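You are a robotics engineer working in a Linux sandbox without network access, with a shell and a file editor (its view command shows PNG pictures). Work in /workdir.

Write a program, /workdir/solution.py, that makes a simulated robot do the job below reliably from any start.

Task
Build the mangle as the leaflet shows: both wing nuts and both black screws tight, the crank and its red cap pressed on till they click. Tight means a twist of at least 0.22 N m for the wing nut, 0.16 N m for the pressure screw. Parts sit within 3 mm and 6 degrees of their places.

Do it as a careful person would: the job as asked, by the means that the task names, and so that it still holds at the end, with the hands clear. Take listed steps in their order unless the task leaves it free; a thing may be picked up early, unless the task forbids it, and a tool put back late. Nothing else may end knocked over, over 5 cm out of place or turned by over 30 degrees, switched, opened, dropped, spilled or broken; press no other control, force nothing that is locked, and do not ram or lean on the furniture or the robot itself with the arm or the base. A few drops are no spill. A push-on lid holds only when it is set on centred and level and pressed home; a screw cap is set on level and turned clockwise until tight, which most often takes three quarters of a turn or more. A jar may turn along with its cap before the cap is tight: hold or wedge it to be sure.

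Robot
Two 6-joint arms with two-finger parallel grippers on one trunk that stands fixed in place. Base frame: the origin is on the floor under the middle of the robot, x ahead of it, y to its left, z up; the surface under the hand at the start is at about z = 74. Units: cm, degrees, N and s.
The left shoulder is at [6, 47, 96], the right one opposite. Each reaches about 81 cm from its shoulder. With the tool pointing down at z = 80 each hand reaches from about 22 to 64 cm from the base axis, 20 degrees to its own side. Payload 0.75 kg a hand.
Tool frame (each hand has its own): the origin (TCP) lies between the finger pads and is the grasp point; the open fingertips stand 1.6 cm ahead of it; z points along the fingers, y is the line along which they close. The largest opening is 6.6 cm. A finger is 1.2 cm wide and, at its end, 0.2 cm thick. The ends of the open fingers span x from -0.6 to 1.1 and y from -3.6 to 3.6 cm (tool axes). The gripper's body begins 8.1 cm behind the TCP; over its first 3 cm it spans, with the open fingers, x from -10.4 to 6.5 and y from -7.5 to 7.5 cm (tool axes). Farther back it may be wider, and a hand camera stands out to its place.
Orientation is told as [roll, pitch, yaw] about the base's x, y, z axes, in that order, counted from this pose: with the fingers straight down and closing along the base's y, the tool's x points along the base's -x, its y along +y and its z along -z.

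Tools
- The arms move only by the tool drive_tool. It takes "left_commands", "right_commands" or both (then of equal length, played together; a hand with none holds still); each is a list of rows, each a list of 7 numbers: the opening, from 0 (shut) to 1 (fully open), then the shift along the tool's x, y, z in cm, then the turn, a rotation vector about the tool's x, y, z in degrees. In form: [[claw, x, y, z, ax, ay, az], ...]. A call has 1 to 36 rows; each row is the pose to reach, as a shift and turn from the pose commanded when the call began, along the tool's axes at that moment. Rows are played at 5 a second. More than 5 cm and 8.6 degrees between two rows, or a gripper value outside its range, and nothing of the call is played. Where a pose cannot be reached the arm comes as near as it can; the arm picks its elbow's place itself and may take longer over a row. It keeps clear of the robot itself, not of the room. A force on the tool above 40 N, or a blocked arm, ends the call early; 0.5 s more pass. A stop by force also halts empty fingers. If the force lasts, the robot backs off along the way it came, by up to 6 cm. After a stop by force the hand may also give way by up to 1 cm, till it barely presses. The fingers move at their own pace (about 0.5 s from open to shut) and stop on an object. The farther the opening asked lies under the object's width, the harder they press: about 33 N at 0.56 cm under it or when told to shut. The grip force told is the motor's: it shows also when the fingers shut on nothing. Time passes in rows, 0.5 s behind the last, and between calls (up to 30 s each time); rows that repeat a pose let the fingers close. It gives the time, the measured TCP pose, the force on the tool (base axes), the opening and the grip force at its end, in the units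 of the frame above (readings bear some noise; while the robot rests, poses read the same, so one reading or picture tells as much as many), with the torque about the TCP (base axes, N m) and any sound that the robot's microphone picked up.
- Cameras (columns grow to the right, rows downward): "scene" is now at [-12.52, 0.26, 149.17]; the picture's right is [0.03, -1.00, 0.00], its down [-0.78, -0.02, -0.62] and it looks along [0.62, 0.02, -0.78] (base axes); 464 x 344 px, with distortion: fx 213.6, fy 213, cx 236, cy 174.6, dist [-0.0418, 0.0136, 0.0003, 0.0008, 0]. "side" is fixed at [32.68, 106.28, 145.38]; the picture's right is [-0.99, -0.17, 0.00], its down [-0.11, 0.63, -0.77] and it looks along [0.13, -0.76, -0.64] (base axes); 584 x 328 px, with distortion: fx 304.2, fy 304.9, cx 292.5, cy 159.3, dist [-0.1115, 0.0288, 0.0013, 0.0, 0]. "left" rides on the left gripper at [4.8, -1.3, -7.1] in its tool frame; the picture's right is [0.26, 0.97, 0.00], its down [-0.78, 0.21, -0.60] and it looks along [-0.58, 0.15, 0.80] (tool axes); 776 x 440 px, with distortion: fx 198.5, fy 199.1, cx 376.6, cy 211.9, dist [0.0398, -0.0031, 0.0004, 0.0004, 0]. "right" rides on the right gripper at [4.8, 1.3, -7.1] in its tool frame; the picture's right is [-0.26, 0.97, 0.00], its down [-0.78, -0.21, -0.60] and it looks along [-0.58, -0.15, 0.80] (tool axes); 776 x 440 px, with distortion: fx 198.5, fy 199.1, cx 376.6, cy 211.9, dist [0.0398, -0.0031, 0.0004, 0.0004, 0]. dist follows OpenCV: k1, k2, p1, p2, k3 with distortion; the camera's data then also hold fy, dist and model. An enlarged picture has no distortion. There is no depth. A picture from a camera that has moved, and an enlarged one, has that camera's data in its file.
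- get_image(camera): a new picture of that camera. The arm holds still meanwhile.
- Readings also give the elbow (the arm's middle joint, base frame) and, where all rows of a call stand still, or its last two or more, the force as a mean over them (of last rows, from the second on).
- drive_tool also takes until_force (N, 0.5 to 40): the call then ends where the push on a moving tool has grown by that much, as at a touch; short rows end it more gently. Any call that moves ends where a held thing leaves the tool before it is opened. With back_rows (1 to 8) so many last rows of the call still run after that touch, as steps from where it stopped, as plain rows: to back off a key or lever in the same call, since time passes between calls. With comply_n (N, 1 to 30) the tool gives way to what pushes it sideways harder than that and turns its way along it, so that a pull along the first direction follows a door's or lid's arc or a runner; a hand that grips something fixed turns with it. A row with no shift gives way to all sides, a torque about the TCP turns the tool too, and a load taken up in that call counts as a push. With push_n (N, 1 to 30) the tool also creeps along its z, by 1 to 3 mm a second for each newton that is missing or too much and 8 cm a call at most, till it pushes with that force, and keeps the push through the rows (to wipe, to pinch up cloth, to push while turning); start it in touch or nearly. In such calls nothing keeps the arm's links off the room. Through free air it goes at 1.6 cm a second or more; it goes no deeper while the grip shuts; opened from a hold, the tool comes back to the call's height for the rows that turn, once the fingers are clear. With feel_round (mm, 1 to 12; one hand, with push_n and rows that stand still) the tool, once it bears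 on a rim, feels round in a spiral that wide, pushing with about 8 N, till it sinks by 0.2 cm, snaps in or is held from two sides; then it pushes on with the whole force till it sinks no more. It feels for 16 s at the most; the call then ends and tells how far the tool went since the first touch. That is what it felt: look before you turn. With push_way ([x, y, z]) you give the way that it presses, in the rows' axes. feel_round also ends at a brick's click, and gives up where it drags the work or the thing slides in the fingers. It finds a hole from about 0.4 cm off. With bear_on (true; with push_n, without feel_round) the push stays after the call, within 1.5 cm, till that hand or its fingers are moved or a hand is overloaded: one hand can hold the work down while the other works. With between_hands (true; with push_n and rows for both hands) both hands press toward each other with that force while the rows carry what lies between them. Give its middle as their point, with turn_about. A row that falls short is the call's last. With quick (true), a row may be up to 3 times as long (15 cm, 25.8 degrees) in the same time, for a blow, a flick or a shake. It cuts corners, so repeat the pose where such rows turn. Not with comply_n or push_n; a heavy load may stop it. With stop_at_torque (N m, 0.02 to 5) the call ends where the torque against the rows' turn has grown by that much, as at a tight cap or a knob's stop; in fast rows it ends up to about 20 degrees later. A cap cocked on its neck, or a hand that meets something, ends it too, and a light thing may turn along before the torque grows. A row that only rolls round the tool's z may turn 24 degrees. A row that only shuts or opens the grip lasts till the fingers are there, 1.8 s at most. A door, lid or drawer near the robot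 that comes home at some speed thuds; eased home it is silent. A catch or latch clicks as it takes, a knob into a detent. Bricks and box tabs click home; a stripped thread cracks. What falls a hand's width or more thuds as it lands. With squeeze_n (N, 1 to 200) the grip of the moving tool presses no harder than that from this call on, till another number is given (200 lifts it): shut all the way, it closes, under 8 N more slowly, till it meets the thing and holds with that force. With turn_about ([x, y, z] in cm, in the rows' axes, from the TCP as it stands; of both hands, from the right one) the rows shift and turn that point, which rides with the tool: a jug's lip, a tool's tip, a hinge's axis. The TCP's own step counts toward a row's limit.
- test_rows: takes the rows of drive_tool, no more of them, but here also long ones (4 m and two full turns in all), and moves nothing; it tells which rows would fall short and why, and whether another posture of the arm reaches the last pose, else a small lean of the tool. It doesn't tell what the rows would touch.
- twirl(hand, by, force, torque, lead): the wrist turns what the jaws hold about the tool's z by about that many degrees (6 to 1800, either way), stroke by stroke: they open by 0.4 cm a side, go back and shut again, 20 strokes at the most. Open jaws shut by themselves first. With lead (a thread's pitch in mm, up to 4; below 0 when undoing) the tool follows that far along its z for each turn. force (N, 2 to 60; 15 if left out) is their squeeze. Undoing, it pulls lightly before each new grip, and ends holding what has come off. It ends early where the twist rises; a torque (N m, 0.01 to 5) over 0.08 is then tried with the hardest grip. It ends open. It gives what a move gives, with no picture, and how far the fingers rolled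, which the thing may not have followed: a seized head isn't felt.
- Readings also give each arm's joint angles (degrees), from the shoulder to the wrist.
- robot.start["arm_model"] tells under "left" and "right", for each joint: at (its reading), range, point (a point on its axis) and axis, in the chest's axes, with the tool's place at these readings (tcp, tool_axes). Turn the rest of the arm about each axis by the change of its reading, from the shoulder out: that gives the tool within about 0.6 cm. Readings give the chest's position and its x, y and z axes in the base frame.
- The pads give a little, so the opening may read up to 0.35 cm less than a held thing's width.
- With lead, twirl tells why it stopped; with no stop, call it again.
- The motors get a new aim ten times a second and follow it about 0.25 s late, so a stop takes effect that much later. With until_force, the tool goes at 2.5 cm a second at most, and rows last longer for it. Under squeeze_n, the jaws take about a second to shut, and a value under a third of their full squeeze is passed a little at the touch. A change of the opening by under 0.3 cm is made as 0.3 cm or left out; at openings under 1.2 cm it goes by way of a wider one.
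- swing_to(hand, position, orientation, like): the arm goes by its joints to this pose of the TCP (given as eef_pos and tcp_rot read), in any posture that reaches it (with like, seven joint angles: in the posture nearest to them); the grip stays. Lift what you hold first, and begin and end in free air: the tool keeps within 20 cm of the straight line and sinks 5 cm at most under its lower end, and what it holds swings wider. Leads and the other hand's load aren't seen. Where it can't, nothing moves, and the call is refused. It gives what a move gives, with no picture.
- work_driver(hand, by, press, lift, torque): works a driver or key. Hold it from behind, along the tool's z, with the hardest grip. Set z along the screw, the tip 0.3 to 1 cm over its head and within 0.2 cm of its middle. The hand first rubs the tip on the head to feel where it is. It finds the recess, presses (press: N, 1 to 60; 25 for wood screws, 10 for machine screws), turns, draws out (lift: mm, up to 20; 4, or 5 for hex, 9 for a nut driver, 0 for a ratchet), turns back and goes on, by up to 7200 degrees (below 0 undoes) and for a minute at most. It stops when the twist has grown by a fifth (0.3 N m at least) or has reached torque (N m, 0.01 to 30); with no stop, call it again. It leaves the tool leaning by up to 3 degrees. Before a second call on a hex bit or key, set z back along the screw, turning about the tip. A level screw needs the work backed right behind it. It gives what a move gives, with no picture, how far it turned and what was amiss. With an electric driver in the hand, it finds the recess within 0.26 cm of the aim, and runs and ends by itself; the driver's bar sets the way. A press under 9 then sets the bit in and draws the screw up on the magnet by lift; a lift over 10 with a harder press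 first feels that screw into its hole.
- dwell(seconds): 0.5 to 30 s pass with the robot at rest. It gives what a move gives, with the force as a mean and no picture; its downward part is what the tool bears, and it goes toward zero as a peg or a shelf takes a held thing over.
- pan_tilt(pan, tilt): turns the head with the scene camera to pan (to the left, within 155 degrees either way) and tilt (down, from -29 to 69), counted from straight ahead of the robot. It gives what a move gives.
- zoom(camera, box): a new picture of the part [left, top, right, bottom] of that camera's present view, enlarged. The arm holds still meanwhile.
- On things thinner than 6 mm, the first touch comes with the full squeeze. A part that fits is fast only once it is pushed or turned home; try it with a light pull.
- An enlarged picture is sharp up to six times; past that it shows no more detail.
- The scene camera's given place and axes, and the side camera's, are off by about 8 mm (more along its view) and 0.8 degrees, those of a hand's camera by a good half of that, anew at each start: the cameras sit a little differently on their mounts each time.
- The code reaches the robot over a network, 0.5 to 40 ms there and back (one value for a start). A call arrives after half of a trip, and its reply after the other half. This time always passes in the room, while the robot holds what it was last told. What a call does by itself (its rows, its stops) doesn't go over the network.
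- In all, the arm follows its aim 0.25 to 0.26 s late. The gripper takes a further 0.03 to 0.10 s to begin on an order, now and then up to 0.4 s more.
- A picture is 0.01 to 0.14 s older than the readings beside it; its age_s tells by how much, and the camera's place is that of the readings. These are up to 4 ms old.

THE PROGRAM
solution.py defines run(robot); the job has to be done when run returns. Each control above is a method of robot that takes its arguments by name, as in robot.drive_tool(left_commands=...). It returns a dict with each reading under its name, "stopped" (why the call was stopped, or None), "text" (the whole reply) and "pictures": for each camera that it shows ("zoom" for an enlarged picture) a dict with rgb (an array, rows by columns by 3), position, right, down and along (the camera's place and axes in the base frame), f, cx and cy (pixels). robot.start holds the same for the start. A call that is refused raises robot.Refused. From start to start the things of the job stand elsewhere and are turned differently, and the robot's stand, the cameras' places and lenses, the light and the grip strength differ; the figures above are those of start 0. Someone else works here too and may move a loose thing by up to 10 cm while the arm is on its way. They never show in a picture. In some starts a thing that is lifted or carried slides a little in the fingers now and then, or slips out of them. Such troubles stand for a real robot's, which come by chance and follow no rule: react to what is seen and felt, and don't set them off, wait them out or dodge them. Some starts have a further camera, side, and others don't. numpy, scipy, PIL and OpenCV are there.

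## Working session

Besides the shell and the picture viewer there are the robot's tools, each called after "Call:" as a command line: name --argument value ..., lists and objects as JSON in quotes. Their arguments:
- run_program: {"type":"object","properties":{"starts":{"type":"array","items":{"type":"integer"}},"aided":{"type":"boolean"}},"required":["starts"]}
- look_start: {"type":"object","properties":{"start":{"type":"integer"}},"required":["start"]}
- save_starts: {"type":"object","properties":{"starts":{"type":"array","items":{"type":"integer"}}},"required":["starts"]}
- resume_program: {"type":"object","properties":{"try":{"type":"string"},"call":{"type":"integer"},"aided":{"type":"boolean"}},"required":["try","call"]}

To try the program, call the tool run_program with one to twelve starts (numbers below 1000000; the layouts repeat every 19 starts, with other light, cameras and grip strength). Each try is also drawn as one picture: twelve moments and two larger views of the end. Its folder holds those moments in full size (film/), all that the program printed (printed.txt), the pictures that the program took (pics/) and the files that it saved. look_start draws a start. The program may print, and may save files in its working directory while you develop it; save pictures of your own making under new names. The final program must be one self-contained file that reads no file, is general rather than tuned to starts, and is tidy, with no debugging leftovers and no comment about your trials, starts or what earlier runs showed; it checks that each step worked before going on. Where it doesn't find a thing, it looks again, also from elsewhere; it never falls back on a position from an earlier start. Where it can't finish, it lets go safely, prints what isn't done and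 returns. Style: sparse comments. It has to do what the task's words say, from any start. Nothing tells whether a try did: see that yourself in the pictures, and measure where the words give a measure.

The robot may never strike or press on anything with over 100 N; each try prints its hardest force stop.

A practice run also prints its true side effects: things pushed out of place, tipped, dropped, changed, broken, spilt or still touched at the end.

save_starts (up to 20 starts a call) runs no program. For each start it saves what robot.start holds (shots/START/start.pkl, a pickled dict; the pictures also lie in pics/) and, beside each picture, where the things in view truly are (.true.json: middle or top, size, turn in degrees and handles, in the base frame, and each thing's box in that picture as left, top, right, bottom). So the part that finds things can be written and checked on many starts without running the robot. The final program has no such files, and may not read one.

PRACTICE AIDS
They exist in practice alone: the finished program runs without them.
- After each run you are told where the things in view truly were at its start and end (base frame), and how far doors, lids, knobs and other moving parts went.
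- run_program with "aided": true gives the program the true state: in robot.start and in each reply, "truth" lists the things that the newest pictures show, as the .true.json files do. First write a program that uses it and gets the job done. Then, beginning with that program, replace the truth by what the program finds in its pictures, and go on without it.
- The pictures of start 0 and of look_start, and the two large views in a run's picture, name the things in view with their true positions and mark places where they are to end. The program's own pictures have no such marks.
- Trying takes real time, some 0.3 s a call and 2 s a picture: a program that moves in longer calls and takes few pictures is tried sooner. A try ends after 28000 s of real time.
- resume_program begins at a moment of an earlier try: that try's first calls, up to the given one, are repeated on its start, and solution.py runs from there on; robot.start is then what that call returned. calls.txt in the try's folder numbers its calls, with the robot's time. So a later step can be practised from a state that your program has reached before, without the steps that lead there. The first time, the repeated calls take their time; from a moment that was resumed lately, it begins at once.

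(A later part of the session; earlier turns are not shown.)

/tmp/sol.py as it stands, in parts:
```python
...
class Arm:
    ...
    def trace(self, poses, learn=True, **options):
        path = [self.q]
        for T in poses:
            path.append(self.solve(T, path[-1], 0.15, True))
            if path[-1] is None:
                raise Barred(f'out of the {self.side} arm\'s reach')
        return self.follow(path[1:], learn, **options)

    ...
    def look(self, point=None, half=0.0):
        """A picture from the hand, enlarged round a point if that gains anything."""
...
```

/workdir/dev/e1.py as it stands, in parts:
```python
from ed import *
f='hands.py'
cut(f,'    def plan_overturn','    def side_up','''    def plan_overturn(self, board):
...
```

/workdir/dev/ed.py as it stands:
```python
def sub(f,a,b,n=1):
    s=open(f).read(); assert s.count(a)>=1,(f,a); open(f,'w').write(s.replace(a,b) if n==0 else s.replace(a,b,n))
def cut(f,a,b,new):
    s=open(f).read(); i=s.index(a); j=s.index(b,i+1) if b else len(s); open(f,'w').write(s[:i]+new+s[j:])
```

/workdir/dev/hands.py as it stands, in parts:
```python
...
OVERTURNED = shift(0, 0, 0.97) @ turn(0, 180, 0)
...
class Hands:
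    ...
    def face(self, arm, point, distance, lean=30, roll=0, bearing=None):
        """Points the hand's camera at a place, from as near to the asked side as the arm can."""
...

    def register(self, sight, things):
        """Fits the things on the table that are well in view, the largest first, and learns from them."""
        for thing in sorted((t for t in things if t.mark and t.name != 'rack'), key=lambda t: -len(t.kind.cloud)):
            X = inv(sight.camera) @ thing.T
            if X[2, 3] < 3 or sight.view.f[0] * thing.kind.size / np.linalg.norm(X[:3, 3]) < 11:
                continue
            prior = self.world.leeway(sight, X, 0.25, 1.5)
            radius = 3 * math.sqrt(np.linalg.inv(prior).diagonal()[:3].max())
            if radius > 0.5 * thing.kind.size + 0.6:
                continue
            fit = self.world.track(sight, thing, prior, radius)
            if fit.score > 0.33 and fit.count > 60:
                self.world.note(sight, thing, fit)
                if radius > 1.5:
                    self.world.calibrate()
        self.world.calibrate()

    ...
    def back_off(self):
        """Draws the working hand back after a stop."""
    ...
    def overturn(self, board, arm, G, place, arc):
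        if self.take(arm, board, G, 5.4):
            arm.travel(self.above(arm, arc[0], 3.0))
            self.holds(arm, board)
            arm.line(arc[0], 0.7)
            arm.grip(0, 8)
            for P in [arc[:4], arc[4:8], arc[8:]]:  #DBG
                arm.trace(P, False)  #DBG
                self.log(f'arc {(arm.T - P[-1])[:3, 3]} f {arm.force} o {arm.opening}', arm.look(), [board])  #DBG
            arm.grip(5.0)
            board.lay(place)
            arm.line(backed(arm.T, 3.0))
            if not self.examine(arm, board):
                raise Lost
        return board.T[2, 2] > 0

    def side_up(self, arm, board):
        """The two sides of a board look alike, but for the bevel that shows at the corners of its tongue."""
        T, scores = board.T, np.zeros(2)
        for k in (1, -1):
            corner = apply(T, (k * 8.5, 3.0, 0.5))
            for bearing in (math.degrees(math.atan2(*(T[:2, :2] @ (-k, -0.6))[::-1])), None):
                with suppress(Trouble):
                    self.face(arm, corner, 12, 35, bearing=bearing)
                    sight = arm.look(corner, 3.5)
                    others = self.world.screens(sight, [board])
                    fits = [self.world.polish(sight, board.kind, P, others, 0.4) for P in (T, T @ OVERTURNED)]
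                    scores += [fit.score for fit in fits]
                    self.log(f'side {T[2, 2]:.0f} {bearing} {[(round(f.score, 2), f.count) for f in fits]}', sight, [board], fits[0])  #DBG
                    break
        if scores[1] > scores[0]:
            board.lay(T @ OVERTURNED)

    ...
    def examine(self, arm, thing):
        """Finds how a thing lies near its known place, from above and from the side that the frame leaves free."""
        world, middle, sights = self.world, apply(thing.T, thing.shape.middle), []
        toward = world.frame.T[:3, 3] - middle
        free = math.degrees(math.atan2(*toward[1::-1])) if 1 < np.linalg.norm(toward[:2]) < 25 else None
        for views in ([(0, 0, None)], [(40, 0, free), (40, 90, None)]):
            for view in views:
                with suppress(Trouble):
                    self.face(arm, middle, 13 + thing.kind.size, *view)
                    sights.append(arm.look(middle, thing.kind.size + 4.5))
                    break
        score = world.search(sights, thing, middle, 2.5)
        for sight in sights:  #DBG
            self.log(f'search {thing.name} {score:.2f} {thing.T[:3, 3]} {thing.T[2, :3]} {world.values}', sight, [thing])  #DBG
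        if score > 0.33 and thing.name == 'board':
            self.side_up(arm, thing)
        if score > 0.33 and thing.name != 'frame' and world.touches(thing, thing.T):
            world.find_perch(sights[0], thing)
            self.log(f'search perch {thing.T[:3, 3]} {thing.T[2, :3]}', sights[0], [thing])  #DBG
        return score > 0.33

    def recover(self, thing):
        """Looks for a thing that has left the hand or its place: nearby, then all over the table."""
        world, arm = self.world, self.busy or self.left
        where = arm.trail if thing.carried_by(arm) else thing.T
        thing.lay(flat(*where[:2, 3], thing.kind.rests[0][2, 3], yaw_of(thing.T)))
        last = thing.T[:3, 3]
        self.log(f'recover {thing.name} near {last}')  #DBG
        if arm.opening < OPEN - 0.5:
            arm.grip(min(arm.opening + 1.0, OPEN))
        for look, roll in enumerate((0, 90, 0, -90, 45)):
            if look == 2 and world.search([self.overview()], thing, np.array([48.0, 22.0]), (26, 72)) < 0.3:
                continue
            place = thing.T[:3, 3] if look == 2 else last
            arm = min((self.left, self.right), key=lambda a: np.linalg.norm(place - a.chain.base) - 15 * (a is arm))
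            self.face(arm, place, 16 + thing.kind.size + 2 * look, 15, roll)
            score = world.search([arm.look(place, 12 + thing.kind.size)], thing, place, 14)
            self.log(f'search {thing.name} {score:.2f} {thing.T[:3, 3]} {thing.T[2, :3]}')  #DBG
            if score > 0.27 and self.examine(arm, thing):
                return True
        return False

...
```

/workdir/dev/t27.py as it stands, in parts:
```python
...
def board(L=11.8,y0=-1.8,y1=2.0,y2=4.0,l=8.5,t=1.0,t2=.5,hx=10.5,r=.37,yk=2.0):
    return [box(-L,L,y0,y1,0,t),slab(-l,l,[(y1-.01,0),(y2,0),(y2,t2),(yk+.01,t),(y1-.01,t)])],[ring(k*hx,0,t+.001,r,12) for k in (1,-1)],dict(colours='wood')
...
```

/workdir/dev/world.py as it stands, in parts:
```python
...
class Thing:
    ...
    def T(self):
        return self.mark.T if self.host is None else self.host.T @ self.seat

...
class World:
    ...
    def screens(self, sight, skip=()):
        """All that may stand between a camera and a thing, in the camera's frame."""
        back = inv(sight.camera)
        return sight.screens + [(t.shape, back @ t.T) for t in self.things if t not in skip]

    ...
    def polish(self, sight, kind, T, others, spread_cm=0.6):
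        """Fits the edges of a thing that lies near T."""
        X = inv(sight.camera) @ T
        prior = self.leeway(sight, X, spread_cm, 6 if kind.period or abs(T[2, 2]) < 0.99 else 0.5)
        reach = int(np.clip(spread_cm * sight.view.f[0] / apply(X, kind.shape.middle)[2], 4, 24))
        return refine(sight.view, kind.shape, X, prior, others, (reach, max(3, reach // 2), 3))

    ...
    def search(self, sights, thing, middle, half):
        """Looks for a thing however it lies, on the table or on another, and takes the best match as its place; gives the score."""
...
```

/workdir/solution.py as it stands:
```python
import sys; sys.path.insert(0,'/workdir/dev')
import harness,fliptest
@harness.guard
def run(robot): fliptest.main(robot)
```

```bash
cd /workdir/dev; sed -n 330,800p job.py
```

```text
            thing.attach(frame, flat(*foot, yaw_of(inv(frame.T) @ thing.T)))
            before = yaw_of(inv(thing.T) @ arm.T)
            turns, tight = self.wind(thing, pads)
            total += turns
            self.log(f'turns {turns:.2f} {tight}')  #DBG
            arm.relax()
            arm.grip(wide)
            thing.seat = flat(*foot, yaw_of(inv(frame.T) @ arm.T) - before + 30 * (thing.name != 'screw'))
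            arm.line(self.above(arm, arm.T, 4.0))
            self.stack(arm)  #DBG
            return tight and (abs(total - expected) < 1 or self.seated(arm, thing, Seat(thing.seat, 0.7, 4.0), (0, -20, 20), 0.4))
        self.persist(thing, action, 'tighten')

    def rolled(self, T, angle):
        """A pose turned about the tool's axis so that the left arm's last joint is at an angle."""
        arm = self.left
        P = next(P for P in (T, T @ turn(0, 0, 90)) if arm.solve(P) is not None)
        return P @ turn(0, 0, angle - arm.chain.sign * arm.solve(P)[5])

    def stack(self, arm):  #DBG
        if 'truth' in arm.reply:  #DBG
            import harness  #DBG
            self.log('stack ' + harness.report(arm.reply['truth']))  #DBG

    def truth(self, arm, thing):  #DBG
        items = arm.reply.get('truth', [])  #DBG
        if items:  #DBG
            mid = apply(thing.T, (thing.kind.low + thing.kind.high) / 2) + (self.world.frame.T[:3, 3] * (-1, -1, 0))  #DBG
            frame = [x['centre'] for x in items if 'frame' in x['name']]  #DBG
            for x in items:  #DBG
                off = np.array(x['centre']) - np.array(frame[0]) * (1, 1, 0) - mid if frame else np.ones(3) * 9  #DBG
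                if np.linalg.norm(off) < 1.5 and abs(max(x['size']) - max(thing.kind.high - thing.kind.low)) < 0.4:  #DBG
                    self.log(f'     truth {x["name"]} off {self.world.frame.T[:3, :3].T @ off} yaw {x["yaw"]} tilt {x["tilt"]}')  #DBG


# ---------------------------------------------------------------- the leaflet's steps

class Job(Fitter):
    def prepare(self):
        frame, bar, pan = self.world.frame, self.loose('top bar'), self.loose('pan')
        ahead = state_of(frame.T) - (max(frame.T[0, 3] - 35, 0), 0, 0)
        self.park(bar, ahead)
        if not self.seatings(pan, PAN_SEAT):
            self.bring(pan, grasps('pan'))
            self.park(pan, ahead)
            self.walk_frame()

    def put_pan(self):
        """The pan goes in by one corner first, which finds the corner of the rim."""
        arm, frame, pan, plan = self.left, self.world.frame, self.loose('pan'), None

        def action():
            nonlocal plan
            if plan is None or not pan.carried_by(arm):
                plan = self.fetch(pan, PAN_SEAT, rehearse=True)
                if plan is None:
                    return False
            arm.travel(self.aim(pan, shift(0, -14, 3) @ plan.T))
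            self.sight_in(arm, pan)
            k = np.sign((plan.T @ inv(pan.seat))[0, 2])
            corner = shift(k * 8.5, -5, FLOOR)

            def at(inward, height, tilt):
                lean = corner @ turn(4.5 * tilt, 3.2 * k * tilt, 0) @ inv(corner)
                return self.aim(pan, shift(-k * inward, inward, height) @ lean @ plan.T)
            arm.trace([shift(*-y * frame.T[:3, 1]) @ at(0.45, 1.8, 1) for y in np.linspace(13, 0, 7)])
            self.sight_in(arm, pan)
            arm.settle(at(0.45, 0.9, 1), 0.15, tries=2)
            for step in ((0.45, 0.0, 1), (-0.5, 0.0, 1), (-0.5, -0.1, 0)):
                arm.trace([blend(arm.T, at(*step), s) for s in (0.25, 0.5, 0.75, 1)], False)
                self.log(f'  pan {step} {frame.T[:3, :3].T @ (arm.T - at(0, 0, step[2]))[:3, 3]} f {arm.force}')  #DBG
            self.release(arm, pan, plan.T, 4.0)
            done = self.seated(arm, pan, plan)
            arm.line(shift(*-12 * frame.T[:3, 1]) @ arm.T)
            return done
        self.persist(pan, action, 'put in')

    def put_pair(self, name, z, *args, **options):
        for k in SIDES:
            self.fit(name, Seat(shift(k * WALL_X, 0, z), *args, **options), self.let_down)

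    def put_brass(self):
        self.put_pair('brass bearing', SLOT_FOOT, POST_TOP - SLOT_FOOT, 16.0, 6.0, (0.65, 0.2))

    def put_rollers(self):
        def finish(arm, roller, seat, goal):
            """The drive roller is left at the stop against which the crank will press it."""
            self.lower(arm, goal, 0.1)
            goal = pose(-0.3 * self.axes(seat)[0]) @ goal
            arm.line(raised(goal, 0.1), 0.15, False)
            return self.let_down(arm, roller, replace(seat, T=shift(-0.3, 0, 0) @ seat.T), goal)
        self.fit('drive roller', Seat(shift(0.07, 0, DRIVE_Z), 1.3, 15.5, play=(0.65, 0.1)), finish)
        self.fit('blue roller', Seat(shift(0, 0, PRESS_Z), 2.5, 11.5, play=(0.3, 0.5)), self.let_down)

    def put_red(self):
        self.put_pair('red bearing', RED_Z, POST_TOP - RED_Z, 10.6, 2.4, (0.65, 0.2))

    def put_springs(self):
        self.put_pair('spring', SPRING_Z, 1.2, 8.4, 0.6, (0.45, 0.45), bite=0.55)

    def put_buttons(self):
        self.put_pair('button', BUTTON_Z, 0.72, 6.3, 0.4, (0.45, 0.45), bite=0.4)

    def put_bar(self):
        frame, studs = self.world.frame, [(k * WALL_X, k * STUD_Y, 0) for k in SIDES]
        self.fit('top bar', Seat(shift(0, 0, POST_TOP), STUD_TOP - POST_TOP, 6.0, points=studs, aside=(7, -6.5, 0, 0)), self.let_down)
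        frame.shape, frame.merged = TOPPED_FRAME, self.world.all('top bar')

    def put_nuts(self):
        frame = self.world.frame

        def adjust(nut, seat):
            yaw = yaw_of(inv(frame.T) @ self.rolled(self.aim(nut, seat.T), -90) @ nut.seat)
            return replace(seat, T=flat(*seat.T[:3, 3], yaw))

        def finish(arm, nut, seat, goal):
            arm.line(raised(goal, 0.45), 0.25, False)
            self.tighten(nut, seat.T[:3, 3])
            return True
        for k in SIDES:
            self.fit('wing nut', Seat(shift(k * WALL_X, k * STUD_Y, BAR_TOP), STUD_TOP - BAR_TOP, 5.0, play=(0.45, 0.45), bite=0.7), finish, adjust)

    def plan_carry(self, screw, holes):
        """The arm, the grasp and the seat for standing a screw in the first of some holes that can be reached, or None."""
        frame, cloud = self.world.frame, self.world.cloud([screw])
        if screw.T[2, 2] > 0.99:
            candidates = [G for lean in LEANS + (54, 62) for G in shifting_grasps('screw', screw.T, lean)]
        else:
            candidates = turning_grasps('screw', screw.T, [0])
        every = [(value, arm, G, opening) for arm in (self.left, self.right) for value, G, opening in self.options(arm, screw, candidates)
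                 if arm.solve(raised(screw.T @ G, 4), slack=0.8) is not None
                 and (not screw.within(frame) or arm.solve(undoing(screw.T, screw.T @ G)[-1], arm.solve(screw.T @ G), 3) is not None)]
        for hole in holes:
            found = []
            for value, arm, G, opening in every:
                for spin in range(0, 360, 20):
                    T = hole @ turn(0, 0, spin)
                    there = self.rate(arm, frame.T @ T @ G, cloud, opening, hover=4.0)
                    if there is not None and arm.solve(raised(frame.T @ T @ G, 4.5), slack=1) is not None:
                        found.append((value + there + (arm is self.left), arm, G, opening, T))
            if found:
                return max(found, key=lambda f: f[0])[1:]
        return None

    def stand_screw(self, screw, holes):
        """Leaves a screw standing in the first of some holes; it goes by way of another, or of the table, if no arm reaches that far."""
        arm, T = None, None

        def action():
            nonlocal arm, T
            if arm is None or not screw.carried_by(arm):
                plan = self.plan_carry(screw, holes)
                if plan is None:
                    self.shift_thing(screw, lambda place: self.options(self.left, screw, turning_grasps('screw', place, [0]), place, True))
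                    return False
                arm, G, opening, T = plan
                self.log(f'carry by {arm.side} lean {angle(G[:3, 2], -EZ):.0f} to {T[:3, 3]}')  #DBG
                if not self.take(arm, screw, G, opening):
                    return False
            seat = Seat(T, BAR_TOP - SCREW_LOOSE, 4.2, play=(0.45, 0.45), bite=0.7)
            goal = self.thread(arm, screw, seat)
            if goal is None:
                if not self.suits(arm, screw, seat):
                    self.put_back(arm, screw)
                return False
            self.lower(arm, goal, -0.1)
            self.release(arm, screw, T, 3.0)
            return self.seated(arm, screw, seat, (0, -20, 20)) and gap(T, holes[0])[0] < 1
        self.persist(screw, action, 'put in')

    def put_screws(self):
        holes = [shift(k * WALL_X, 0, SCREW_LOOSE) for k in SIDES]
        for n in range(2):
            screw = self.loose('screw')
            self.stand_screw(screw, holes[n:])
            self.tighten(screw, np.r_[screw.seat[:2, 3], SCREW_TIGHT])

    def put_boards(self):
        """A board is set on its pins with the tongue raised, so that the hand keeps clear of the rollers and the bar."""
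        for k in (1, -1):
            T, holes = flat(0, k * BRACKET_PIN_Y, BRACKET_TOP, 90 + 90 * k), [(j * WALL_X, 0, 0) for j in SIDES]

            def finish(arm, board, seat, goal):
                self.holds(arm, board)  #DBG
                self.release(arm, board, T)
                arm.line(self.hovering(goal, replace(seat, hover=7.0)))
                return self.seated(arm, board, seat)
            self.fit('board', Seat(T @ shift(0, 0, 0.7) @ turn(16, 0, 0), 0.85, 4.0, 0.4, (0.9, 0.45), holes, aside=(0, 3.2 * k, 0.5, 14 * (k > 0)), bite=0.55), finish)

    def put_crank(self):
        self.fit('crank', Seat(shift(COLLAR_X, 0, DRIVE_Z) @ turn(0, 90, 0), 3.1, 6.5, play=(0.5, 0.6), level=True, aside=(0, 2, 1.5, 0)), self.press_home)

    def put_cap(self):
        T = shift(COLLAR_X + HUB, 0, DRIVE_Z) @ turn(0, 90, 0) @ turn(0, 0, 90)
        self.fit('cap', Seat(T, 1.45, 5.0, play=(0.5, 0.6), level=True, aside=(0, 0, 2.5, 0), bite=0.7), self.press_home)

    def button_offset(self, k):
        """How far a button is off the middle between its posts, as seen from the side."""
        arm, frame = self.left if k < 0 else self.right, self.world.frame
        button = max(self.world.all('button'), key=lambda b: k * b.seat[0, 3])
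        button.seat, at = shift(k * WALL_X, 0, BUTTON_Z - 0.1), apply(frame.T, (k * WALL_X, 0, 14))
        self.face(arm, at, 15, 60, bearing=yaw_of(frame.T) + 90 * (k + 1))
        self.locate(arm)
        sight = arm.look(at, 3.5)
        fit = self.world.track(sight, button, spread(0.1, 0.3, 0.06, 3, 1.5, 0.1), 0.45)
        offset = apply(inv(frame.T) @ sight.camera @ fit.T, (0, 0, 0.75))[1]
        self.log(f'button {k} {fit.score:.2f} n {fit.count} {offset:.2f} {rotvec(inv(frame.T) @ sight.camera @ fit.T)}', sight, [button], fit)  #DBG
        self.stack(arm)  #DBG
        return offset

    def cage_roller(self, y):
        """Closes the fingers lightly round the blue roller, astride the bar, with their middle at a place across the frame."""
        arm, frame, cage = self.left, self.world.frame, grasp(0, y, PRESS_Z + 0.55, 0, 4)
        self.use(arm)
        arm.travel(raised(frame.T @ cage, 9.5), 5.0)
        self.locate(arm)
        goal = frame.T @ cage
        arm.line(raised(goal, 1.0))
        for _ in range(5):
            arm.line(goal)
            arm.send([arm.command])
            if (np.abs((inv(goal) @ arm.T)[:3, 3]) < (0.4, 0.04, 0.25)).all():
                break
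        arm.grip(0, 4)
        self.log(f'caged {y:.2f} {_} {rotvec(arm.T @ inv(goal))[2]:.1f} {frame.T[:3, :3].T @ (arm.T - goal)[:3, 3]} o {arm.opening} {arm.reply["left_finger_force"]}')  #DBG
        arm.grip(5.0)
        arm.line(raised(goal, 9.5))

    def level_bearing(self, k):
        """Presses two fingertips on the ledge that a red bearing makes outside its wall."""
        frame, opening = self.world.frame, 3.2
        cloud = self.world.cloud([t for t in self.world.things if t.name in IN_SLOTS])
        presses = [upright(k * (WALL_X + 0.7), 0, SPRING_Z + 0.2, 90 + 90 * k, lean) @ shift(0.15, 0, -TIP) for lean in (30, 38, 46)]
        ways = [(self.rate(arm, backed(frame.T @ P, 2), cloud, opening), arm, P) for arm in (self.left, self.right) for P in presses]
        ways = [way for way in ways if way[0] is not None]
        if not ways:
            raise Barred
        _, arm, P = max(ways, key=lambda way: way[0])
        self.use(arm)
        arm.travel(backed(frame.T @ P, 7), 4.6)
        self.locate(arm)
        goal, arm.claw = frame.T @ P, opening / OPEN
        arm.line(backed(raised(goal, 0.6), 1.5))
        arm.settle(backed(raised(goal, 0.6), 0.5), 0.1, tries=3)
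        arm.line(raised(goal, 0.6), 0.25, False)
        arm.line(raised(goal, -0.1), 0.25, False)
        for force in (3, 7):
            arm.push(raised(goal, self.height(arm, goal) - 0.05), -EZ, force)
            self.log(f'caged {k} {arm.side} {force} {frame.T[:3, :3].T @ (arm.T - goal)[:3, 3]} f {arm.force}')  #DBG
        arm.line(backed(raised(goal, 0.6), 1.0), 0.5, False)
        arm.line(backed(goal, 7))

    def right_springs(self):
        """The blue roller tends to lie off the crest of the other, and so to lever its springs against the posts."""
        aim, pressed = 0.0, False
        for attempt in range(14):
            offsets = np.array([self.button_offset(k) for k in SIDES])
            worst = np.abs(offsets).argmax()
            side = np.sign(offsets[worst])
            if abs(offsets[worst]) < (0.21 if attempt < 8 else 0.26):
                return
            pressed = side * offsets[1 - worst] < (-0.15 if pressed else 0.2)
            try:
                if pressed:
                    self.level_bearing(SIDES[worst])
                else:
                    aim = side * (min(side * aim + 0.07, 0.4) if side * aim > 0 else 0.15)
                    self.cage_roller(aim)
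            except (Bump, Barred):
                self.back_off()
        raise Trouble('the springs still lean')

    def withdraw(self):
        """Sets down what a hand still holds, and takes the hands out of the way."""
        for arm in sorted((self.left, self.right), key=lambda a: a is not self.busy):
            with suppress(Exception):
                for thing in [t for t in self.world.things if t.host is arm]:
                    self.put_back(arm, thing)
            with suppress(Exception):
                if arm.reply[arm.side + '_finger_force'] > 3:
                    arm.grip(arm.opening + 1.0)
                    arm.line(backed(arm.T, 3))
            with suppress(Exception):
                self.stand_aside(arm)


STEPS = (('survey', 'finding the parts'), ('prepare', 'making room'), ('put_pan', 'drip pan'),
         ('walk_frame', 'bringing the frame within reach'), ('put_brass', 'brass bearings'), ('put_rollers', 'rollers'),
         ('put_red', 'red bearings'), ('put_springs', 'springs'), ('put_buttons', 'buttons'), ('put_bar', 'top bar'),
         ('put_nuts', 'wing nuts'), ('put_screws', 'pressure screws'), ('put_boards', 'feed boards'),
         ('put_crank', 'crank'), ('put_cap', 'red cap'), ('right_springs', 'setting the springs upright'))


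def run(robot):
    job = Job(robot)
    for n, (step, _) in enumerate(STEPS):
        try:
            getattr(job, step)()
        except Exception as trouble:
            print(f'Stopped ({trouble!r}). Not done: ' + ', '.join(what for _, what in STEPS[n:]) + '.')
            break
    else:
        print('The mangle is built.')
    job.withdraw()
```

```bash
cd /workdir/dev; cat arm.py
```

```text
from world import *

# ---------------------------------------------------------------- an arm

OPEN = 6.6
STIFFNESS = np.array([1.3, 8.0, 3.3, 1.1, 1.15, 0.3])  # N m for each degree


def upright(x, y, z, yaw=0.0, lean=0.0):
    """A tool pose with the fingers down, leaning back over the camera's side."""
    return pose((x, y, z), rot((0, 0, yaw)) @ rot((0, -lean, 0)) @ DOWN)


def raised(T, height, up=EZ):
    return pose(height * up) @ T


class Arm:
    """Moves one arm to true poses: it allows for the errors of its joints and for their sag and friction."""
    sigmas = np.array([0.4, 0.4, 0.5, 1.5, 2.0, 1.7, 0.8, 0.8, 0.8, 0.3, 0.3, 0.3])

    def __init__(self, robot, side, world):
        self.robot, self.side, self.world = robot, side, world
        self.chain = Chain(robot.start, side)
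        self.errors, self.doubt = np.zeros(12), np.diag(self.sigmas ** 2)
        self.fix = np.eye(4)
        self.bias, self.drift, self.stiction = np.zeros(6), np.zeros(6), np.ones(6)
        self.clicks, self.burden = 0, 0.0
        self.read(robot.start)
        self.command, self.adrift = self.chain.forward(self.q), True
        self.claw, self.trail = 1.0, self.command
        self.lens = View(robot.start['pictures'][side])
        self.told_mount = inv(read_pose(robot.start, side)) @ self.lens.told
        self.mount, self.tint = self.told_mount, None

    def read(self, reply):
        self.reply = reply
        self.q = np.array(reply[self.side + '_joint angles'])[[0, 1, 3, 4, 5, 6]]
        exact = self.chain.inverse(read_pose(reply, self.side), self.q)
        if exact is not None and np.abs(exact - self.q).max() < 8:
            self.q = exact
        self.opening = reply[self.side + '_opening']
        self.clicks += any(word in str(reply.get('heard')) for word in ('snap', 'click'))
        self.force = np.array(reply[self.side + '_ft_force'])
        self.moment = np.array(reply[self.side + '_moment'])
        return reply

    # kinematics

    def footing(self):
        return pose(self.chain.base) @ twist(self.errors[6:]) @ pose(-self.chain.base)

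    def forward(self, q):
        return self.footing() @ self.chain.forward(q + self.errors[:6])

    def rates(self, q):
        q = q + self.errors[:6]
        T = self.chain.forward(q)
        return np.c_[carry(pose(R=T[:3, :3].T)) @ self.chain.jacobian(q), carry(inv(T) @ pose(self.chain.base))]

    @property
    def T(self):
        return self.fix @ self.forward(self.q)

    def solve(self, T, near=None, slack=0.6, fixed=False):
        T = inv(self.fix @ self.footing() if fixed else self.footing()) @ T
        q = self.chain.inverse(T, None if near is None else near + self.errors[:6], slack)
        return None if q is None else q - self.errors[:6]

    def reaches(self, T):
        return self.solve(T, self.q, 0.3, True) is not None

    def spare(self, T):
        """How much farther the wrist could reach."""
        return self.chain.upper + self.chain.fore - np.linalg.norm(apply(T, (0, 0, -self.chain.hand)) - self.chain.base)

    # clearance

    def load(self):
        return [(t.kind, inv(self.T) @ t.T) for t in self.world.things if t.carried_by(self)]

    def room(self, T, cloud, opening, load=()):
        """The clearance of the gripper's body, of the fingers and of the load at a tool pose."""
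        near = cloud[((cloud - apply(T, (0, 0, -4))) ** 2).sum(1) < 24 ** 2]
        local = apply(inv(T), np.vstack([near, T[:3, 3] + 40]))
        corners = apply(T, np.vstack([BODY.vertices, (0, 0, TIP)]))
        body = min(BODY.distance(local).min(), corners[:-1, 2].min() - TABLE, (corners - DECK[2])[:, ::2].max(1).min())
        beside = np.c_[local[:, 0], np.abs(local[:, 1]) - opening / 2, local[:, 2]]
        beside = beside[(np.abs(beside - (0, 1, -3.5)) < (7, 6, 9.5)).all(1)]
        tips = FINGERS[0].distance(beside).min() if len(beside) else 4.0
        ends = np.vstack([FINGERS[0].solids[0] + (0, opening / 2, 0), FINGERS[1].solids[0] - (0, opening / 2, 0)])
        tips = min(tips, apply(T, ends)[:, 2].min() - TABLE + 0.4)
        held = 9.0
        for kind, seat in load:
            p = apply(inv(seat), local)
            held = min(held, apply(T @ seat, kind.cloud)[:, 2].min() - TABLE,
                       *(np.maximum(low - p, p - high).max(1).min() for low, high in kind.boxes))
        return np.array([body, tips, held])

    def between(self, a, b, step=4.0, swing=7.0):
        n = max(1, math.ceil(np.abs(b - a).max() / swing))
        while True:
            qs = [a + (b - a) * i / n for i in range(n + 1)]
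            poses = [self.chain.forward(q) for q in qs]
            worst = max(max(d / step, w / swing) for d, w in map(gap, poses, poses[1:]))
            if worst <= 1:
                return qs[1:]
            n = math.ceil(n * worst)

    def hoisted(self, q, height, draw=0.0):
        """Joint angles with the wrist raised to a height and drawn in as far as that needs."""
        T = self.chain.forward(q)
        w = apply(T, (0, 0, -self.chain.hand)) - self.chain.base
        z = max(w[2], height - self.chain.base[2])
        r = math.hypot(*w[:2])
        scale = max(min(r - draw, math.sqrt(max(59.5 ** 2 - z * z, 400))), min(r, 20)) / r
        return self.chain.inverse(pose(w * (scale, scale, 0) + (0, 0, z) - w) @ T, q)

    def reared(self, q, height):
        """Joint angles with the tool straight above where it was, and leaning toward the shoulder as far as that needs."""
        T = self.chain.forward(q)
        T = raised(T, max(height - apply(T, (0, 0, -self.chain.hand))[2], 0))
        axis = unit(np.cross(T[:3, 3] - self.chain.base, EZ))
        poses = (pose(T[:3, 3], rot(lean * axis) @ T[:3, :3]) for lean in range(0, 40, 3))
        return next((self.chain.inverse(P, q) for P in poses if self.spare(P) > 1.0), None)

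    def route(self, goal, opening):
        cloud, load = self.world.cloud(arm=self), self.load()

        def room(q):
            return self.room(self.forward(q), cloud, opening, load)

        ends = [(self.forward(q)[:3, 3], room(q)) for q in (self.q, goal)]

        def free(q, growth):
            p = self.forward(q)[:3, 3]
            need = np.min([np.minimum(r - 0.2 + growth * np.linalg.norm(p - at), 0.8 + 8 * growth) for at, r in ends], axis=0)
            return (room(q) >= need).all()

        lifts = (self.hoisted, self.reared, lambda q, z: self.hoisted(q, z, 6))
        tries = [[]] + [[lift(self.q, z), lift(goal, z)] for lift in lifts for z in range(102, 140, 4)]
        plain = sum(all(q is not None for q in stops) for stops in tries)
        rng = np.random.default_rng(0)
        for _ in range(60):
            tries.append([self.hoisted(q + rng.normal(0, [6, 0, 0, 0, 8, 10]), rng.uniform(104, 135), rng.uniform(0, 18))
                          for q in (self.q, goal)])
        tries = [stops for stops in tries if all(q is not None for q in stops)]
        for growth, count in ((0.15, plain), (0.06, plain), (0.1, None), (0.02, None)):
            for stops in tries[:count]:
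                path = [q for a, b in zip([self.q] + stops, stops + [goal]) if np.abs(a - b).max() > 0.05
                        for q in self.between(a, b)] or [goal]
                halves = [(a + b) / 2 for a, b in zip([self.q] + path, path)]
                if all(free(q, growth) for q in path[:-1] + halves):
                    return path
        raise Barred(f'no free way for the {self.side} arm')

    # motion

    def band(self, q):
        """The middle and the half width of the range in which a joint may rest off its command."""
        points, axes, T = self.chain.frames(q)
        weight = 2.5 * (points[2] - points[1]) + 1.5 * (points[3] - points[2]) + 10 * T[:3, 2]
        g = np.cross(weight, -EZ) @ axes[1] / 30
        hand = np.cross(T[:3, 2], -EZ) @ axes.T
        middle = np.array([0, 0.08 + 0.3 * g, 0.7, 0.4 * hand[3], 0.4 * hand[4], -0.05])
        half = np.array([0.22, 0.33 + 0.125 * abs(g), 0.63, 0.2, 0.25, 0.42])
        sag = self.burden * np.cross(axes, T[:3, 3] - points)[:, 2] / 100 / STIFFNESS
        return middle + self.bias + self.drift - sag, half * self.stiction

    def send(self, poses, claws=None, **options):
        """Plays commanded poses; after a stop, the command is taken to be where the arm has got to."""
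        claws = [self.claw] * len(poses) if claws is None else claws
        rows, last = [], self.command
        for T, claw in zip(poses, claws):
            d, w = gap(last, T)
            rolls = d < 1e-3 and angle(last[:3, 2], T[:3, 2]) < 0.01
            n = max(1, math.ceil(max(d / 4.9, w / (23.5 if rolls else 8.5))))
            rows += [(claw, blend(last, T, (i + 1) / n)) for i in range(n)]
            last = T
        for i in range(0, len(rows), 36):
            part, back = rows[i:i + 36], inv(self.command)
            steps = [[float(v) for v in (claw, *untwist(back @ T))] for claw, T in part]
            reply = self.read(self.robot.drive_tool(**{self.side + '_commands': steps}, **options))
            self.claw, self.trail = part[-1][0], self.T
            if reply['stopped']:
                line = [blend(a, b, s) for a, b in zip([self.command] + [T for _, T in part], [T for _, T in part])
                        for s in np.linspace(0, 1, 9)]
                here = self.chain.forward(self.q - self.band(self.q)[0])
                self.command, self.adrift = min(line, key=lambda T: np.dot(gap(T, here), (1, 0.1))), True
                if 'now the measured one' in reply['stopped']:
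                    self.command = read_pose(reply, self.side)
                if 'left the tool' in reply['stopped']:
                    self.trail = part[max(np.argmin([gap(T, here)[0] for _, T in part]) - 3, 0)][1]
                    raise Lost
                if 'passed its limit' in reply['stopped'] or 'blocked' in reply['stopped']:
                    raise Bump
                return reply
            self.command = part[-1][1]
            if 'out of reach' in reply['text']:
                self.command, self.adrift = self.chain.forward(self.q - self.band(self.q)[0]), True
                self.resync()
                raise Bump
        return reply

    def follow(self, path, learn=True, **options):
        """Takes the joints along a path, each led by as much as it lags."""
        aim = self.chain.inverse(self.command, self.q)
        lag = self.q - aim if aim is not None else self.band(self.q)[0]
        length = gap(self.chain.forward(self.q), self.chain.forward(path[-1]))[0] + 0.1 * np.abs(path[-1] - self.q).max()
        self.drift *= math.exp(-length / 4)
        poses, way, last = [], np.zeros(6), self.q
        for q in path:
            middle, half = self.band(q)
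            moves = np.abs(q - last) > 0.04
            way = np.where(moves, np.sign(q - last), way)
            lag = np.where(way != 0, middle - way * half, np.clip(lag, middle - 1.3 * half, middle + 1.3 * half))
            last = np.where(moves, q, last)
            poses.append(self.chain.forward(q - lag))
        reply = self.send(poses, **options)
        if learn and not reply['stopped']:
            miss = np.clip(np.where(way != 0, self.q - path[-1], 0), -0.8, 0.8)
            self.drift += 0.8 * miss
            if length > 3:
                self.bias += 0.1 * miss
                self.stiction = np.clip(self.stiction - 0.06 * way * miss / half * self.stiction, 0.4, 2.0)
        return reply

    def resync(self):
        """Tells the robot the command afresh."""
        q = self.chain.inverse(self.command, self.q)
        if q is not None:
            self.swing(q)

    def swing(self, q):
        T = self.chain.forward(q)
        angles = Rotation.from_matrix(T[:3, :3] @ DOWN).as_euler('xyz', degrees=True)
        try:
            self.read(self.robot.swing_to(hand=self.side, position=T[:3, 3].tolist(), orientation=angles.tolist(),
                                          like=np.insert(q, 2, 0).tolist()))
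            self.command, self.adrift = T, False
        except self.robot.Refused:
            pass

    def travel(self, T, opening=None, slack=0.6):
        """Goes to a pose by a free way."""
        goal = self.solve(T, slack=slack)
        if goal is None:
            raise Barred(f'out of the {self.side} arm\'s reach')
        path = self.route(goal, max(self.opening, opening or 0))
        self.fix = np.eye(4)
        if opening is not None:
            self.claw = opening / OPEN
        before = path[-2] if len(path) > 1 else self.q
        if self.follow(path[:-1] + [0.3 * before + 0.7 * goal, goal])['stopped']:
            raise Bump
        if self.adrift:
            self.resync()

    def line(self, T, step=2.0, learn=True, **options):
        """Goes straight to a pose."""
        start = self.T
        d, w = gap(start, T)
        n = max(1, math.ceil(max(d / step, w / 6)))
        return self.trace([blend(start, T, (i + 1) / n) for i in range(n)], learn, **options)

    def trace(self, poses, learn=True, **options):
        path = [self.q]
        for T in poses:
            path.append(self.solve(T, path[-1], 0.15, True))
            if path[-1] is None:
                raise Barred(f'out of the {self.side} arm\'s reach')
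        return self.follow(path[1:], learn, **options)

    def relax(self, share=1.0, **options):
        """Brings the command toward where the arm is, so that it neither presses nor creeps on."""
        self.send([blend(self.command, self.chain.forward(self.q - self.band(self.q)[0]), share)], **options)

    def push(self, T, way, force):
        """Leads the joints past a pose, at which the tool is held up, by as much as gives a force."""
        q = self.solve(T, self.q, 0.0, True)
        if q is None:
            raise Barred(f'out of the {self.side} arm\'s reach')
        J, (middle, half) = self.chain.jacobian(q), self.band(q)
        lead = np.degrees(force * way @ J[:3]) / 100 / STIFFNESS
        lead += half * np.tanh(2 * np.linalg.solve(J, np.r_[way, 0, 0, 0])) * min(force / 4, 1)
        most = 6.8 / np.linalg.norm(J[:3, 0])
        lead[0] = np.clip(lead[0], -most, most)
        goal = self.chain.forward(q - middle + lead)
        return self.send([blend(self.command, goal, s) for s in (0.35, 0.7, 1, 1, 1)])

    def miss(self, T, points, up=EZ):
        """How far points of the tool are off a pose; the way along which it is to go counts less."""
        off = apply(T, points) - apply(self.T, points)
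        return np.linalg.norm(off - 0.55 * np.outer(off @ up, up), axis=-1).max()

    def settle(self, T, tolerance=0.07, points=((0, 0, TIP),), tries=5, up=EZ):
        """Creeps to a pose until the given points of the tool are within a tolerance."""
        self.misses = []  #DBG
        for n in range(tries):
            self.misses.append(round(float(self.miss(T, points, up)), 2))  #DBG
            if self.miss(T, points, up) < tolerance * (1 + 0.25 * n) and gap(self.T, T)[1] < 1.0:
                return
            self.line(T)
        self.misses.append(round(float(self.miss(T, points, up)), 2))  #DBG

    def rub(self, T, a, b, turns=3):
        """Rubs round a pose in a widening spiral with the half axes a and b."""
        s = np.arange(1, 8 * turns + 1) / 8
        steps = (0.25 + 0.75 * s / turns)[:, None] * (np.outer(np.cos(2 * np.pi * s), a) + np.outer(np.sin(2 * np.pi * s), b))
        return self.trace([P for P in (pose(step) @ T for step in (*steps, -0.3 * a, 0 * a)) if self.reaches(P)], False)

    def roll(self, degrees, **options):
        """Turns the last joint alone, clockwise as seen from behind the hand."""
        return self.send([self.command @ turn(0, 0, degrees * s) for s in (0.5, 1)], **options)

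    def grip(self, opening, squeeze=None):
        self.claw = min(opening / OPEN, 1.0)
        return self.send([self.command], **({} if squeeze is None else {'squeeze_n': squeeze}))

    # the hand's camera

    def look(self, point=None, half=0.0):
        """A picture from the hand, enlarged round a point if that gains anything."""
        window = None
        if point is not None:
            p = apply(inv(self.T @ self.mount), point)
            ball = p + half * np.array([unit(np.cross(p, (math.cos(a), math.sin(a), 0))) for a in np.arange(8) * np.pi / 4])
            uv, size = self.lens.project(ball), np.array([self.lens.w, self.lens.h])
            zoom = min(5.0, *size / np.ptp(uv, axis=0))
            if zoom > 1.3 and p[2] > 1:
                low = np.clip((uv.min(0) + uv.max(0) - size / zoom) / 2, 0, size - size / zoom)
                window = [int(v) for v in (*low, *(low + size / zoom))]
        if window is None:
            picture = self.robot.get_image(camera=self.side)['pictures'][self.side]
        else:
            picture = self.robot.zoom(camera=self.side, box=window)['pictures']['zoom']
        view = View(picture, self.tint)
        q = self.chain.inverse(view.told @ inv(self.told_mount), self.q)
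        self.creep = None if q is None else q - self.q  #DBG
        if q is not None and 0.03 < np.abs(q - self.q).max() < 3:
            self.q = q
        return Sight(view, self, self.q, self.mount, fingers(inv(self.mount), self.opening))
```

```bash
cd /workdir/dev; cat harness.py drive.py build.py; cat ed.py
```

```text
# development harness: counts calls, saves states for resume_program, saves debug pictures
import pickle,sys,json,os,traceback
from pfit import draw
from geo import *
np.set_printoptions(precision=2,suppress=True,linewidth=200)
class Proxy:
    def __init__(s,r,n=0): s._r=r; s.n=n; s.start=r.start; s.Refused=r.Refused; s.t=r.start['time']
    def __getattr__(s,k):
        if k.startswith('_'): raise AttributeError(k)
        f=getattr(s._r,k)
        def call(**kw):
            fell=False
            key=f'{DOOM[0]}_commands'
            if key in kw:
                rows=kw[key]
                if rows[-1][0]>0: DOOM[0]=None
                elif len(rows)>DOOM[1]:
                    rows=[list(x) for x in rows[:DOOM[1]+3]]
                    for x in rows[DOOM[1]:]: x[0]=min(DOOM[2],1.0)
                    kw[key]=rows; fell=True; DOOM[0]=None
                else: DOOM[1]-=len(rows)+2
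                DOOM[1]=max(DOOM[1],0)
            s.n+=1; r=f(**kw); s.t=r.get('time',s.t)
            if fell: r=dict(r); r['stopped']='INJECTED: the held thing left the tool'
            if r.get('stopped') and 'torque' not in r['stopped'] or 'heard' in r: LOG.write(f"  [{s.n}] {k} stopped={r.get('stopped')} heard={r.get('heard')}\n"); LOG.flush()
            with open('texts.txt','a') as o: o.write(f"#{s.n} {k} { {a:b for a,b in kw.items() if 'commands' not in a} } keys={[a for a in r if not a.startswith(('left_','right_'))]}\n{r.get('text')}\n")
            return r
        return call
    def __getstate__(s): return {'n':s.n}
    def __setstate__(s,d): s.__dict__.update(d)
LOG=None; K=[0]; DOOM=[None,0,0]
def drops(robot,p,names=None):
    import world
    rng=np.random.default_rng(int(abs(robot.start['left_eef_pos'][0])*1000)+int(time.time())); old=world.Thing.attach; seen=set()
    def attach(t,host,seat):
        old(t,host,seat)
        if hasattr(host,'side') and id(t) not in seen and (names is None or t.name in names) and rng.random()<p:
            seen.add(id(t)); DOOM[:]=[host.side,int(rng.integers(1,20)),(host.opening+1.5)/6.6]
    world.Thing.attach=attach
def log(self,text,sight=None,things=(),fit=None):
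    tag=''
    if sight is not None:
        K[0]+=1; tag=f' <{K[0]}>'; back=inv(sight.camera); items=[]
        for t in things:
            X=fit.T if fit is not None and t is things[0] else back@t.T
            items.append((t.shape,X,self.world.screens(sight,[t,*t.merged])))
        cv2.imwrite(f'dbg/{K[0]}.jpg',draw(sight.view,items,False)[:,:,::-1],[1,92])
        cv2.imwrite(f'dbg/{K[0]}r.png',sight.view.rgb[:,:,::-1])
        v=sight.view
        P(open(f'dbg/{K[0]}.pkl','wb')).dump(dict(text=text,view={k:getattr(v,k,None) for k in ('f','c','dist','told','tint','level')},camera=sight.camera,lens=sight.lens,items=items,names=[t.name for t in things],priors=[back@t.T for t in things]))
    LOG.write(f'[{self.robot.n} {self.robot.t:.0f}s] {text}{tag}\n'); LOG.flush()
class P(pickle.Pickler):
    def persistent_id(s,o):
        if type(o).__name__ not in ('Kind','Shape'): return None
        from shapes import KINDS
        for k,v in KINDS.items():
            if o is v: return ('kind',k)
            if o is v.shape: return ('shape',k)
        import shapes
        for i,v in enumerate(shapes.FINGERS+[shapes.TOPPED_FRAME]):
            if o is v: return ('other',i)
class U(pickle.Unpickler):
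    def persistent_load(s,p):
        from shapes import KINDS
        import shapes
        if p[0]=='other': return (shapes.FINGERS+[shapes.TOPPED_FRAME])[p[1]]
        return KINDS[p[1]] if p[0]=='kind' else KINDS[p[1]].shape
def save(job,name):
    for a in (job.left,job.right):
        a.reply={k:v for k,v in a.reply.items() if k!='pictures'}
        for k in ('smooth','chroma','light','rgb'): a.lens.__dict__.pop(k,None)
    P(open(f'state_{name}.pkl','wb')).dump(job); log(job,f'=== saved {name} at call {job.robot.n}')
def load(f): return U(open(f,'rb')).load()
def begin(robot,cls,state=None):
    global LOG
    LOG=open('log.txt','w'); os.makedirs('dbg',exist_ok=True); cls.log=log; cls.save=save
    if state:
        job=load(state)
        for t in job.world.things:
            t.__dict__.setdefault('merged',[]); t.__dict__.setdefault('grasp',None); t.__dict__.setdefault('source',None); t.__dict__.setdefault('width',0)
            if t.name=='screw' and t.host is not None and getattr(t.host,'name','')=='block': t.seat[2,3]=0.6
        job.__dict__.setdefault('unrest',0.0); job.__dict__.setdefault('dice',np.random.default_rng(0))
        job.robot.__init__(robot,job.robot.n)
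        for a in (job.left,job.right): a.__dict__.setdefault('clicks',0); a.__dict__.setdefault('burden',0); a.__dict__.setdefault('trail',a.command); a.read(robot.start)
        return job
    return cls(Proxy(robot))

def failed():
    tb=traceback.format_exc(); LOG.write(tb); LOG.flush(); print(tb[-120:])
def guard(f):
    def run(robot):
        t0=time.time()
        try: f(robot)
        except Exception:
            tb=traceback.format_exc(); LOG.write(tb); LOG.flush(); print(tb[-120:])
        import resource; u=resource.getrusage(resource.RUSAGE_SELF); print('real',round(time.time()-t0),'cpu',round(u.ru_utime),'MB',u.ru_maxrss//1000)
    return run

def report(items):
    F=[x for x in items if 'frame' in x['name']]
    if not F: return ''
    F=F[0]; R=rot((0,0,F['yaw'])); out=[]
    for x in items:
        p=R.T@(np.array(x['centre'])-F['centre'])
        if np.abs(p[:2]).max()<16 and x is not F: out.append(f"{x['name'][:14]} {p[0]:.2f} {p[1]:.2f} {x['centre'][2]-74:.2f} t{x['tilt']}")
    return f"frame {F['centre']} {F['yaw']} | "+' | '.join(out)
# usage: drive.py [RUN STATE] -> writes a development solution.py; prints the call to resume at
import sys,re,glob
STEPS='survey prepare put_pan walk_frame put_brass put_rollers put_red put_springs put_buttons put_bar put_nuts put_screws put_boards put_crank put_cap right_springs'.split()
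state=None; steps=STEPS
a=sys.argv[1:]
P=([float(x[1:]) for x in a if x[0]=='%']+[0])[0]; a=[x for x in a if x[0]!='%']
until=[x[1:] for x in a if x[0]==':']; a=[x for x in a if x[0]!=':']
if a:
    d=glob.glob(f'/workdir/runs/{a[0]}*')[0]; state=f'{d}/state_{a[1]}.pkl'; steps=STEPS[STEPS.index(a[1])+1:]
    print(d.split('/')[-1],re.search(f'saved {a[1]} at call (\\d+)',open(d+'/log.txt').read())[1])
if until: steps=steps[:steps.index(until[0])+1]
open('/workdir/solution.py','w').write(f'''import sys; sys.path.insert(0,'/workdir/dev')
from job import *
import harness
@harness.guard
def run(robot):
    J=harness.begin(robot,Job,{state!r})
    harness.drops(robot,{P})
    try:
        for step in {steps!r}:
            getattr(J,step)(); J.save(step)
    except Exception:
        harness.failed(); J.withdraw()
    else:
        if step=='right_springs': J.withdraw()
''')
# joins the modules into one self-contained file
import re,sys
out=[]
for m in 'geo vis shapes world arm hands walk job'.split():
    lines=[l for l in open(m+'.py').read().split('\n') if not l.rstrip().endswith('#DBG') and not re.match(r'from (geo|vis|shapes|world|arm|hands|walk) import \*',l)]
    out.append('\n'.join(lines).strip('\n'))
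text='"""Builds the mangle: finds the parts in the pictures, and fits them in the order of the leaflet."""\n'+'\n\n\n'.join(out)+'\n'
text=text.replace('import time\n','')
text=re.sub(r'\n{4,}','\n\n\n',text)
text=re.sub(r'\n\n\n(    (def |@))',r'\n\n\1',text)
open(sys.argv[1] if len(sys.argv)>1 else '/workdir/solution.py','w').write(text)
print(len(text.split('\n')),'lines')
def sub(f,a,b,n=1):
    s=open(f).read(); assert s.count(a)>=1,(f,a); open(f,'w').write(s.replace(a,b) if n==0 else s.replace(a,b,n))
def cut(f,a,b,new):
    s=open(f).read(); i=s.index(a); j=s.index(b,i+1) if b else len(s); open(f,'w').write(s[:i]+new+s[j:])
```

```bash
cd /workdir/dev; grep -n "^class .*Exception\|^class Barred\|^class Bump\|^class Lost\|^class Trouble" -A2 *.py | grep -v "^t[0-9]" | head -30; head -20 geo.py; grep -n "" ../runs/073_start4/log.txt | grep -n -i "bump\|stopped=\|back off" | head -20
```

```text
world.py:13:class Trouble(Exception):
world.py-14-    pass
world.py-15-
--
world.py:17:class Lost(Exception):
world.py-18-    """A thing has left the hand, or is not where it was."""
world.py-19-
--
world.py:21:class Bump(Exception):
world.py-22-    """An arm has been stopped on its way."""
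world.py-23-
--
world.py:25:class Barred(Trouble):
world.py-26-    """An arm cannot get where it is to go."""
world.py-27-
import math
import time
from contextlib import suppress
from dataclasses import dataclass, replace
from itertools import islice, product, takewhile

import cv2
import numpy as np
from scipy import ndimage, optimize
from scipy.spatial import ConvexHull, cKDTree
from scipy.spatial.transform import Rotation

# ---------------------------------------------------------------- geometry

DOWN = np.diag([-1.0, 1.0, -1.0])
EX, EY, EZ = np.eye(3)


def unit(v):
    v = np.asarray(v, float)
51:51:[159 239s] note Bump()
52:52:[159 239s] back off
```

```bash
cd /workdir/dev; sed -n 45,52p ../runs/073_start4/log.txt | cut -c1-220; grep -A3 "^#159 " ../runs/073_start4/texts.txt | cut -c1-400
python - <<'E'
from ed import *
sub('hands.py','''            for P in [arc[:4], arc[4:8], arc[8:]]:  #DBG
                arm.trace(P, False)  #DBG
                self.log(f'arc {(arm.T - P[-1])[:3, 3]} f {arm.force} o {arm.opening}', arm.look(), [board])  #DBG
''','''            arm.trace(arc, False)
''')
cut('hands.py','''            for bearing in (math.degrees(math.atan2(*(T[:2, :2]''','''        if scores[1] > scores[0]:''','''            for bearing in (math.degrees(math.atan2(*(T[:2, :2] @ (-k, -0.6))[::-1])), None):
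                sight = self.glance(arm, corner, 3.5, 12, 35, 0, bearing)
                if sight:
                    others = self.world.screens(sight, [board])
                    fits = [self.world.polish(sight, board.kind, P, others, 0.4) for P in (T, T @ OVERTURNED)]
                    scores = np.maximum(scores, [fit.score for fit in fits])
                    self.log(f'side {T[2, 2]:.0f} {bearing} {[(round(f.score, 2), f.count) for f in fits]}', sight, [board], fits[0])  #DBG
                    break
''')
cut('hands.py','''        for views in ([(0, 0, None)], [(40, 0, free)''','''        score = world.search(sights, thing, middle, 2.5)''','''        for views in ([(0, 0, None)], [(40, 0, free), (40, 90, None)]):
            tries = (self.glance(arm, middle, thing.kind.size + 4.5, thing.kind.size + 13, *view) for view in views)
            sights += islice(filter(None, tries), 1)
        if not sights:
            return False
''')
sub('hands.py','''    def register(self, sight, things):''','''    def glance(self, arm, point, half, *view):
        """A picture of a place from a side, or None if the hand does not get there."""
        try:
            self.face(arm, point, *view)
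            return arm.look(point, half)
        except Bump:
            self.back_off()
        except Trouble:
            pass

    def register(self, sight, things):''')
cut('hands.py','''            self.face(arm, place, 16 + thing.kind.size + 2 * look, 15, roll)''','''            self.log(f'search {thing.name} {score:.2f} {thing.T[:3, 3]} {thing.T[2, :3]}')''','''            sight = self.glance(arm, place, 12 + thing.kind.size, 16 + thing.kind.size + 2 * look, 15, roll)
            score = world.search([sight], thing, place, 14) if sight else 0
''')
sub('geo.py','from scipy import ndimage, optimize','from scipy import ndimage')
E
grep -n "optimize\." *.py | grep -v "^t[0-9]" | head; grep -n "class Sight" -B1 -A14 world.py | head -40
```

```text
[143 218s] holds board 0.23 [ 0.    0.02 -0.    0.73  0.84 -0.65] 0.51 [-0.02  0.    0.18 -1.03 10.01  0.32] <31>
[147 222s] arc [0.15 0.38 0.6 ] f [2.2 2.4 2. ] o 3.78 <32>
[149 223s] arc [ 0.02  0.06 -0.04] f [ 1.  -0.3  1.1] o 3.78 <33>
[151 225s] arc [0.23 0.31 0.15] f [-1.6 -1.1  1.1] o 3.78 <34>
[157 235s] search board 0.83 [55.72 59.27 74.  ] [0. 0. 1.] [(359, 1.0, 0.0), (358, 1.0, 0.0), (354, -1.0, 1.0), (351, -1.0, 1.0)] <35>
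[157 235s] search board 0.83 [55.72 59.27 74.  ] [0. 0. 1.] [(359, 1.0, 0.0), (358, 1.0, 0.0), (354, -1.0, 1.0), (351, -1.0, 1.0)] <36>
[159 239s] note Bump()
[159 239s] back off
#159 swing_to {'hand': 'left', 'position': [44.272134032696854, 58.16399461865774, 86.81523822472681], 'orientation': [-2.70773190495117, -38.90419487670695, 20.78011449916829], 'like': [-16.16462566407885, 4.294781077725176, 0.0, 136.11359406910628, -17.705966576691385, 0.6389000822546563, 21.295181221594014]} keys=['stopped', 'text', 'time', 'chest position', 'chest axes', 'head pan, tilt', 'tru
time: 238.6
left_eef_pos: [43.6, 57.96, 85.88]
left_tcp_rot: [-2.5, -37.1, 20.6]
manual.py:17:r=optimize.least_squares(res,np.r_[list(P0.values()),np.zeros(24)],loss='soft_l1')
75-
76:class Sight:
77-    """A picture, the rig that bore the camera, and the camera's pose on that rig."""
78-
79-    def __init__(self, view, rig, q, lens, screens=()):
80-        self.view, self.rig, self.q, self.lens, self.screens = view, rig, q, lens, list(screens)
81-
82-    @property
83-    def camera(self):
84-        return self.rig.fix @ self.rig.forward(self.q) @ self.lens
85-
86-
87-def levelled(T, like):
88-    """A pose put at the height and the tilt of another."""
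89-    return pose((*T[:2, 3], like[2, 3]), swivel(T[:3, :3] @ like[2, :3], EZ) @ T[:3, :3])
90-
```

```bash
cd /workdir/dev; python drive.py; python -c "import job"; free -m; du -sh /workdir/runs; df -h /workdir | tail -1
```

```text
               total        used        free      shared  buff/cache   available
Mem:            3984         443        3444          13         351        3540
Swap:              0           0           0
5.9G	/workdir/runs
/dev/vda        252G  7.5G   74G  10% /
```

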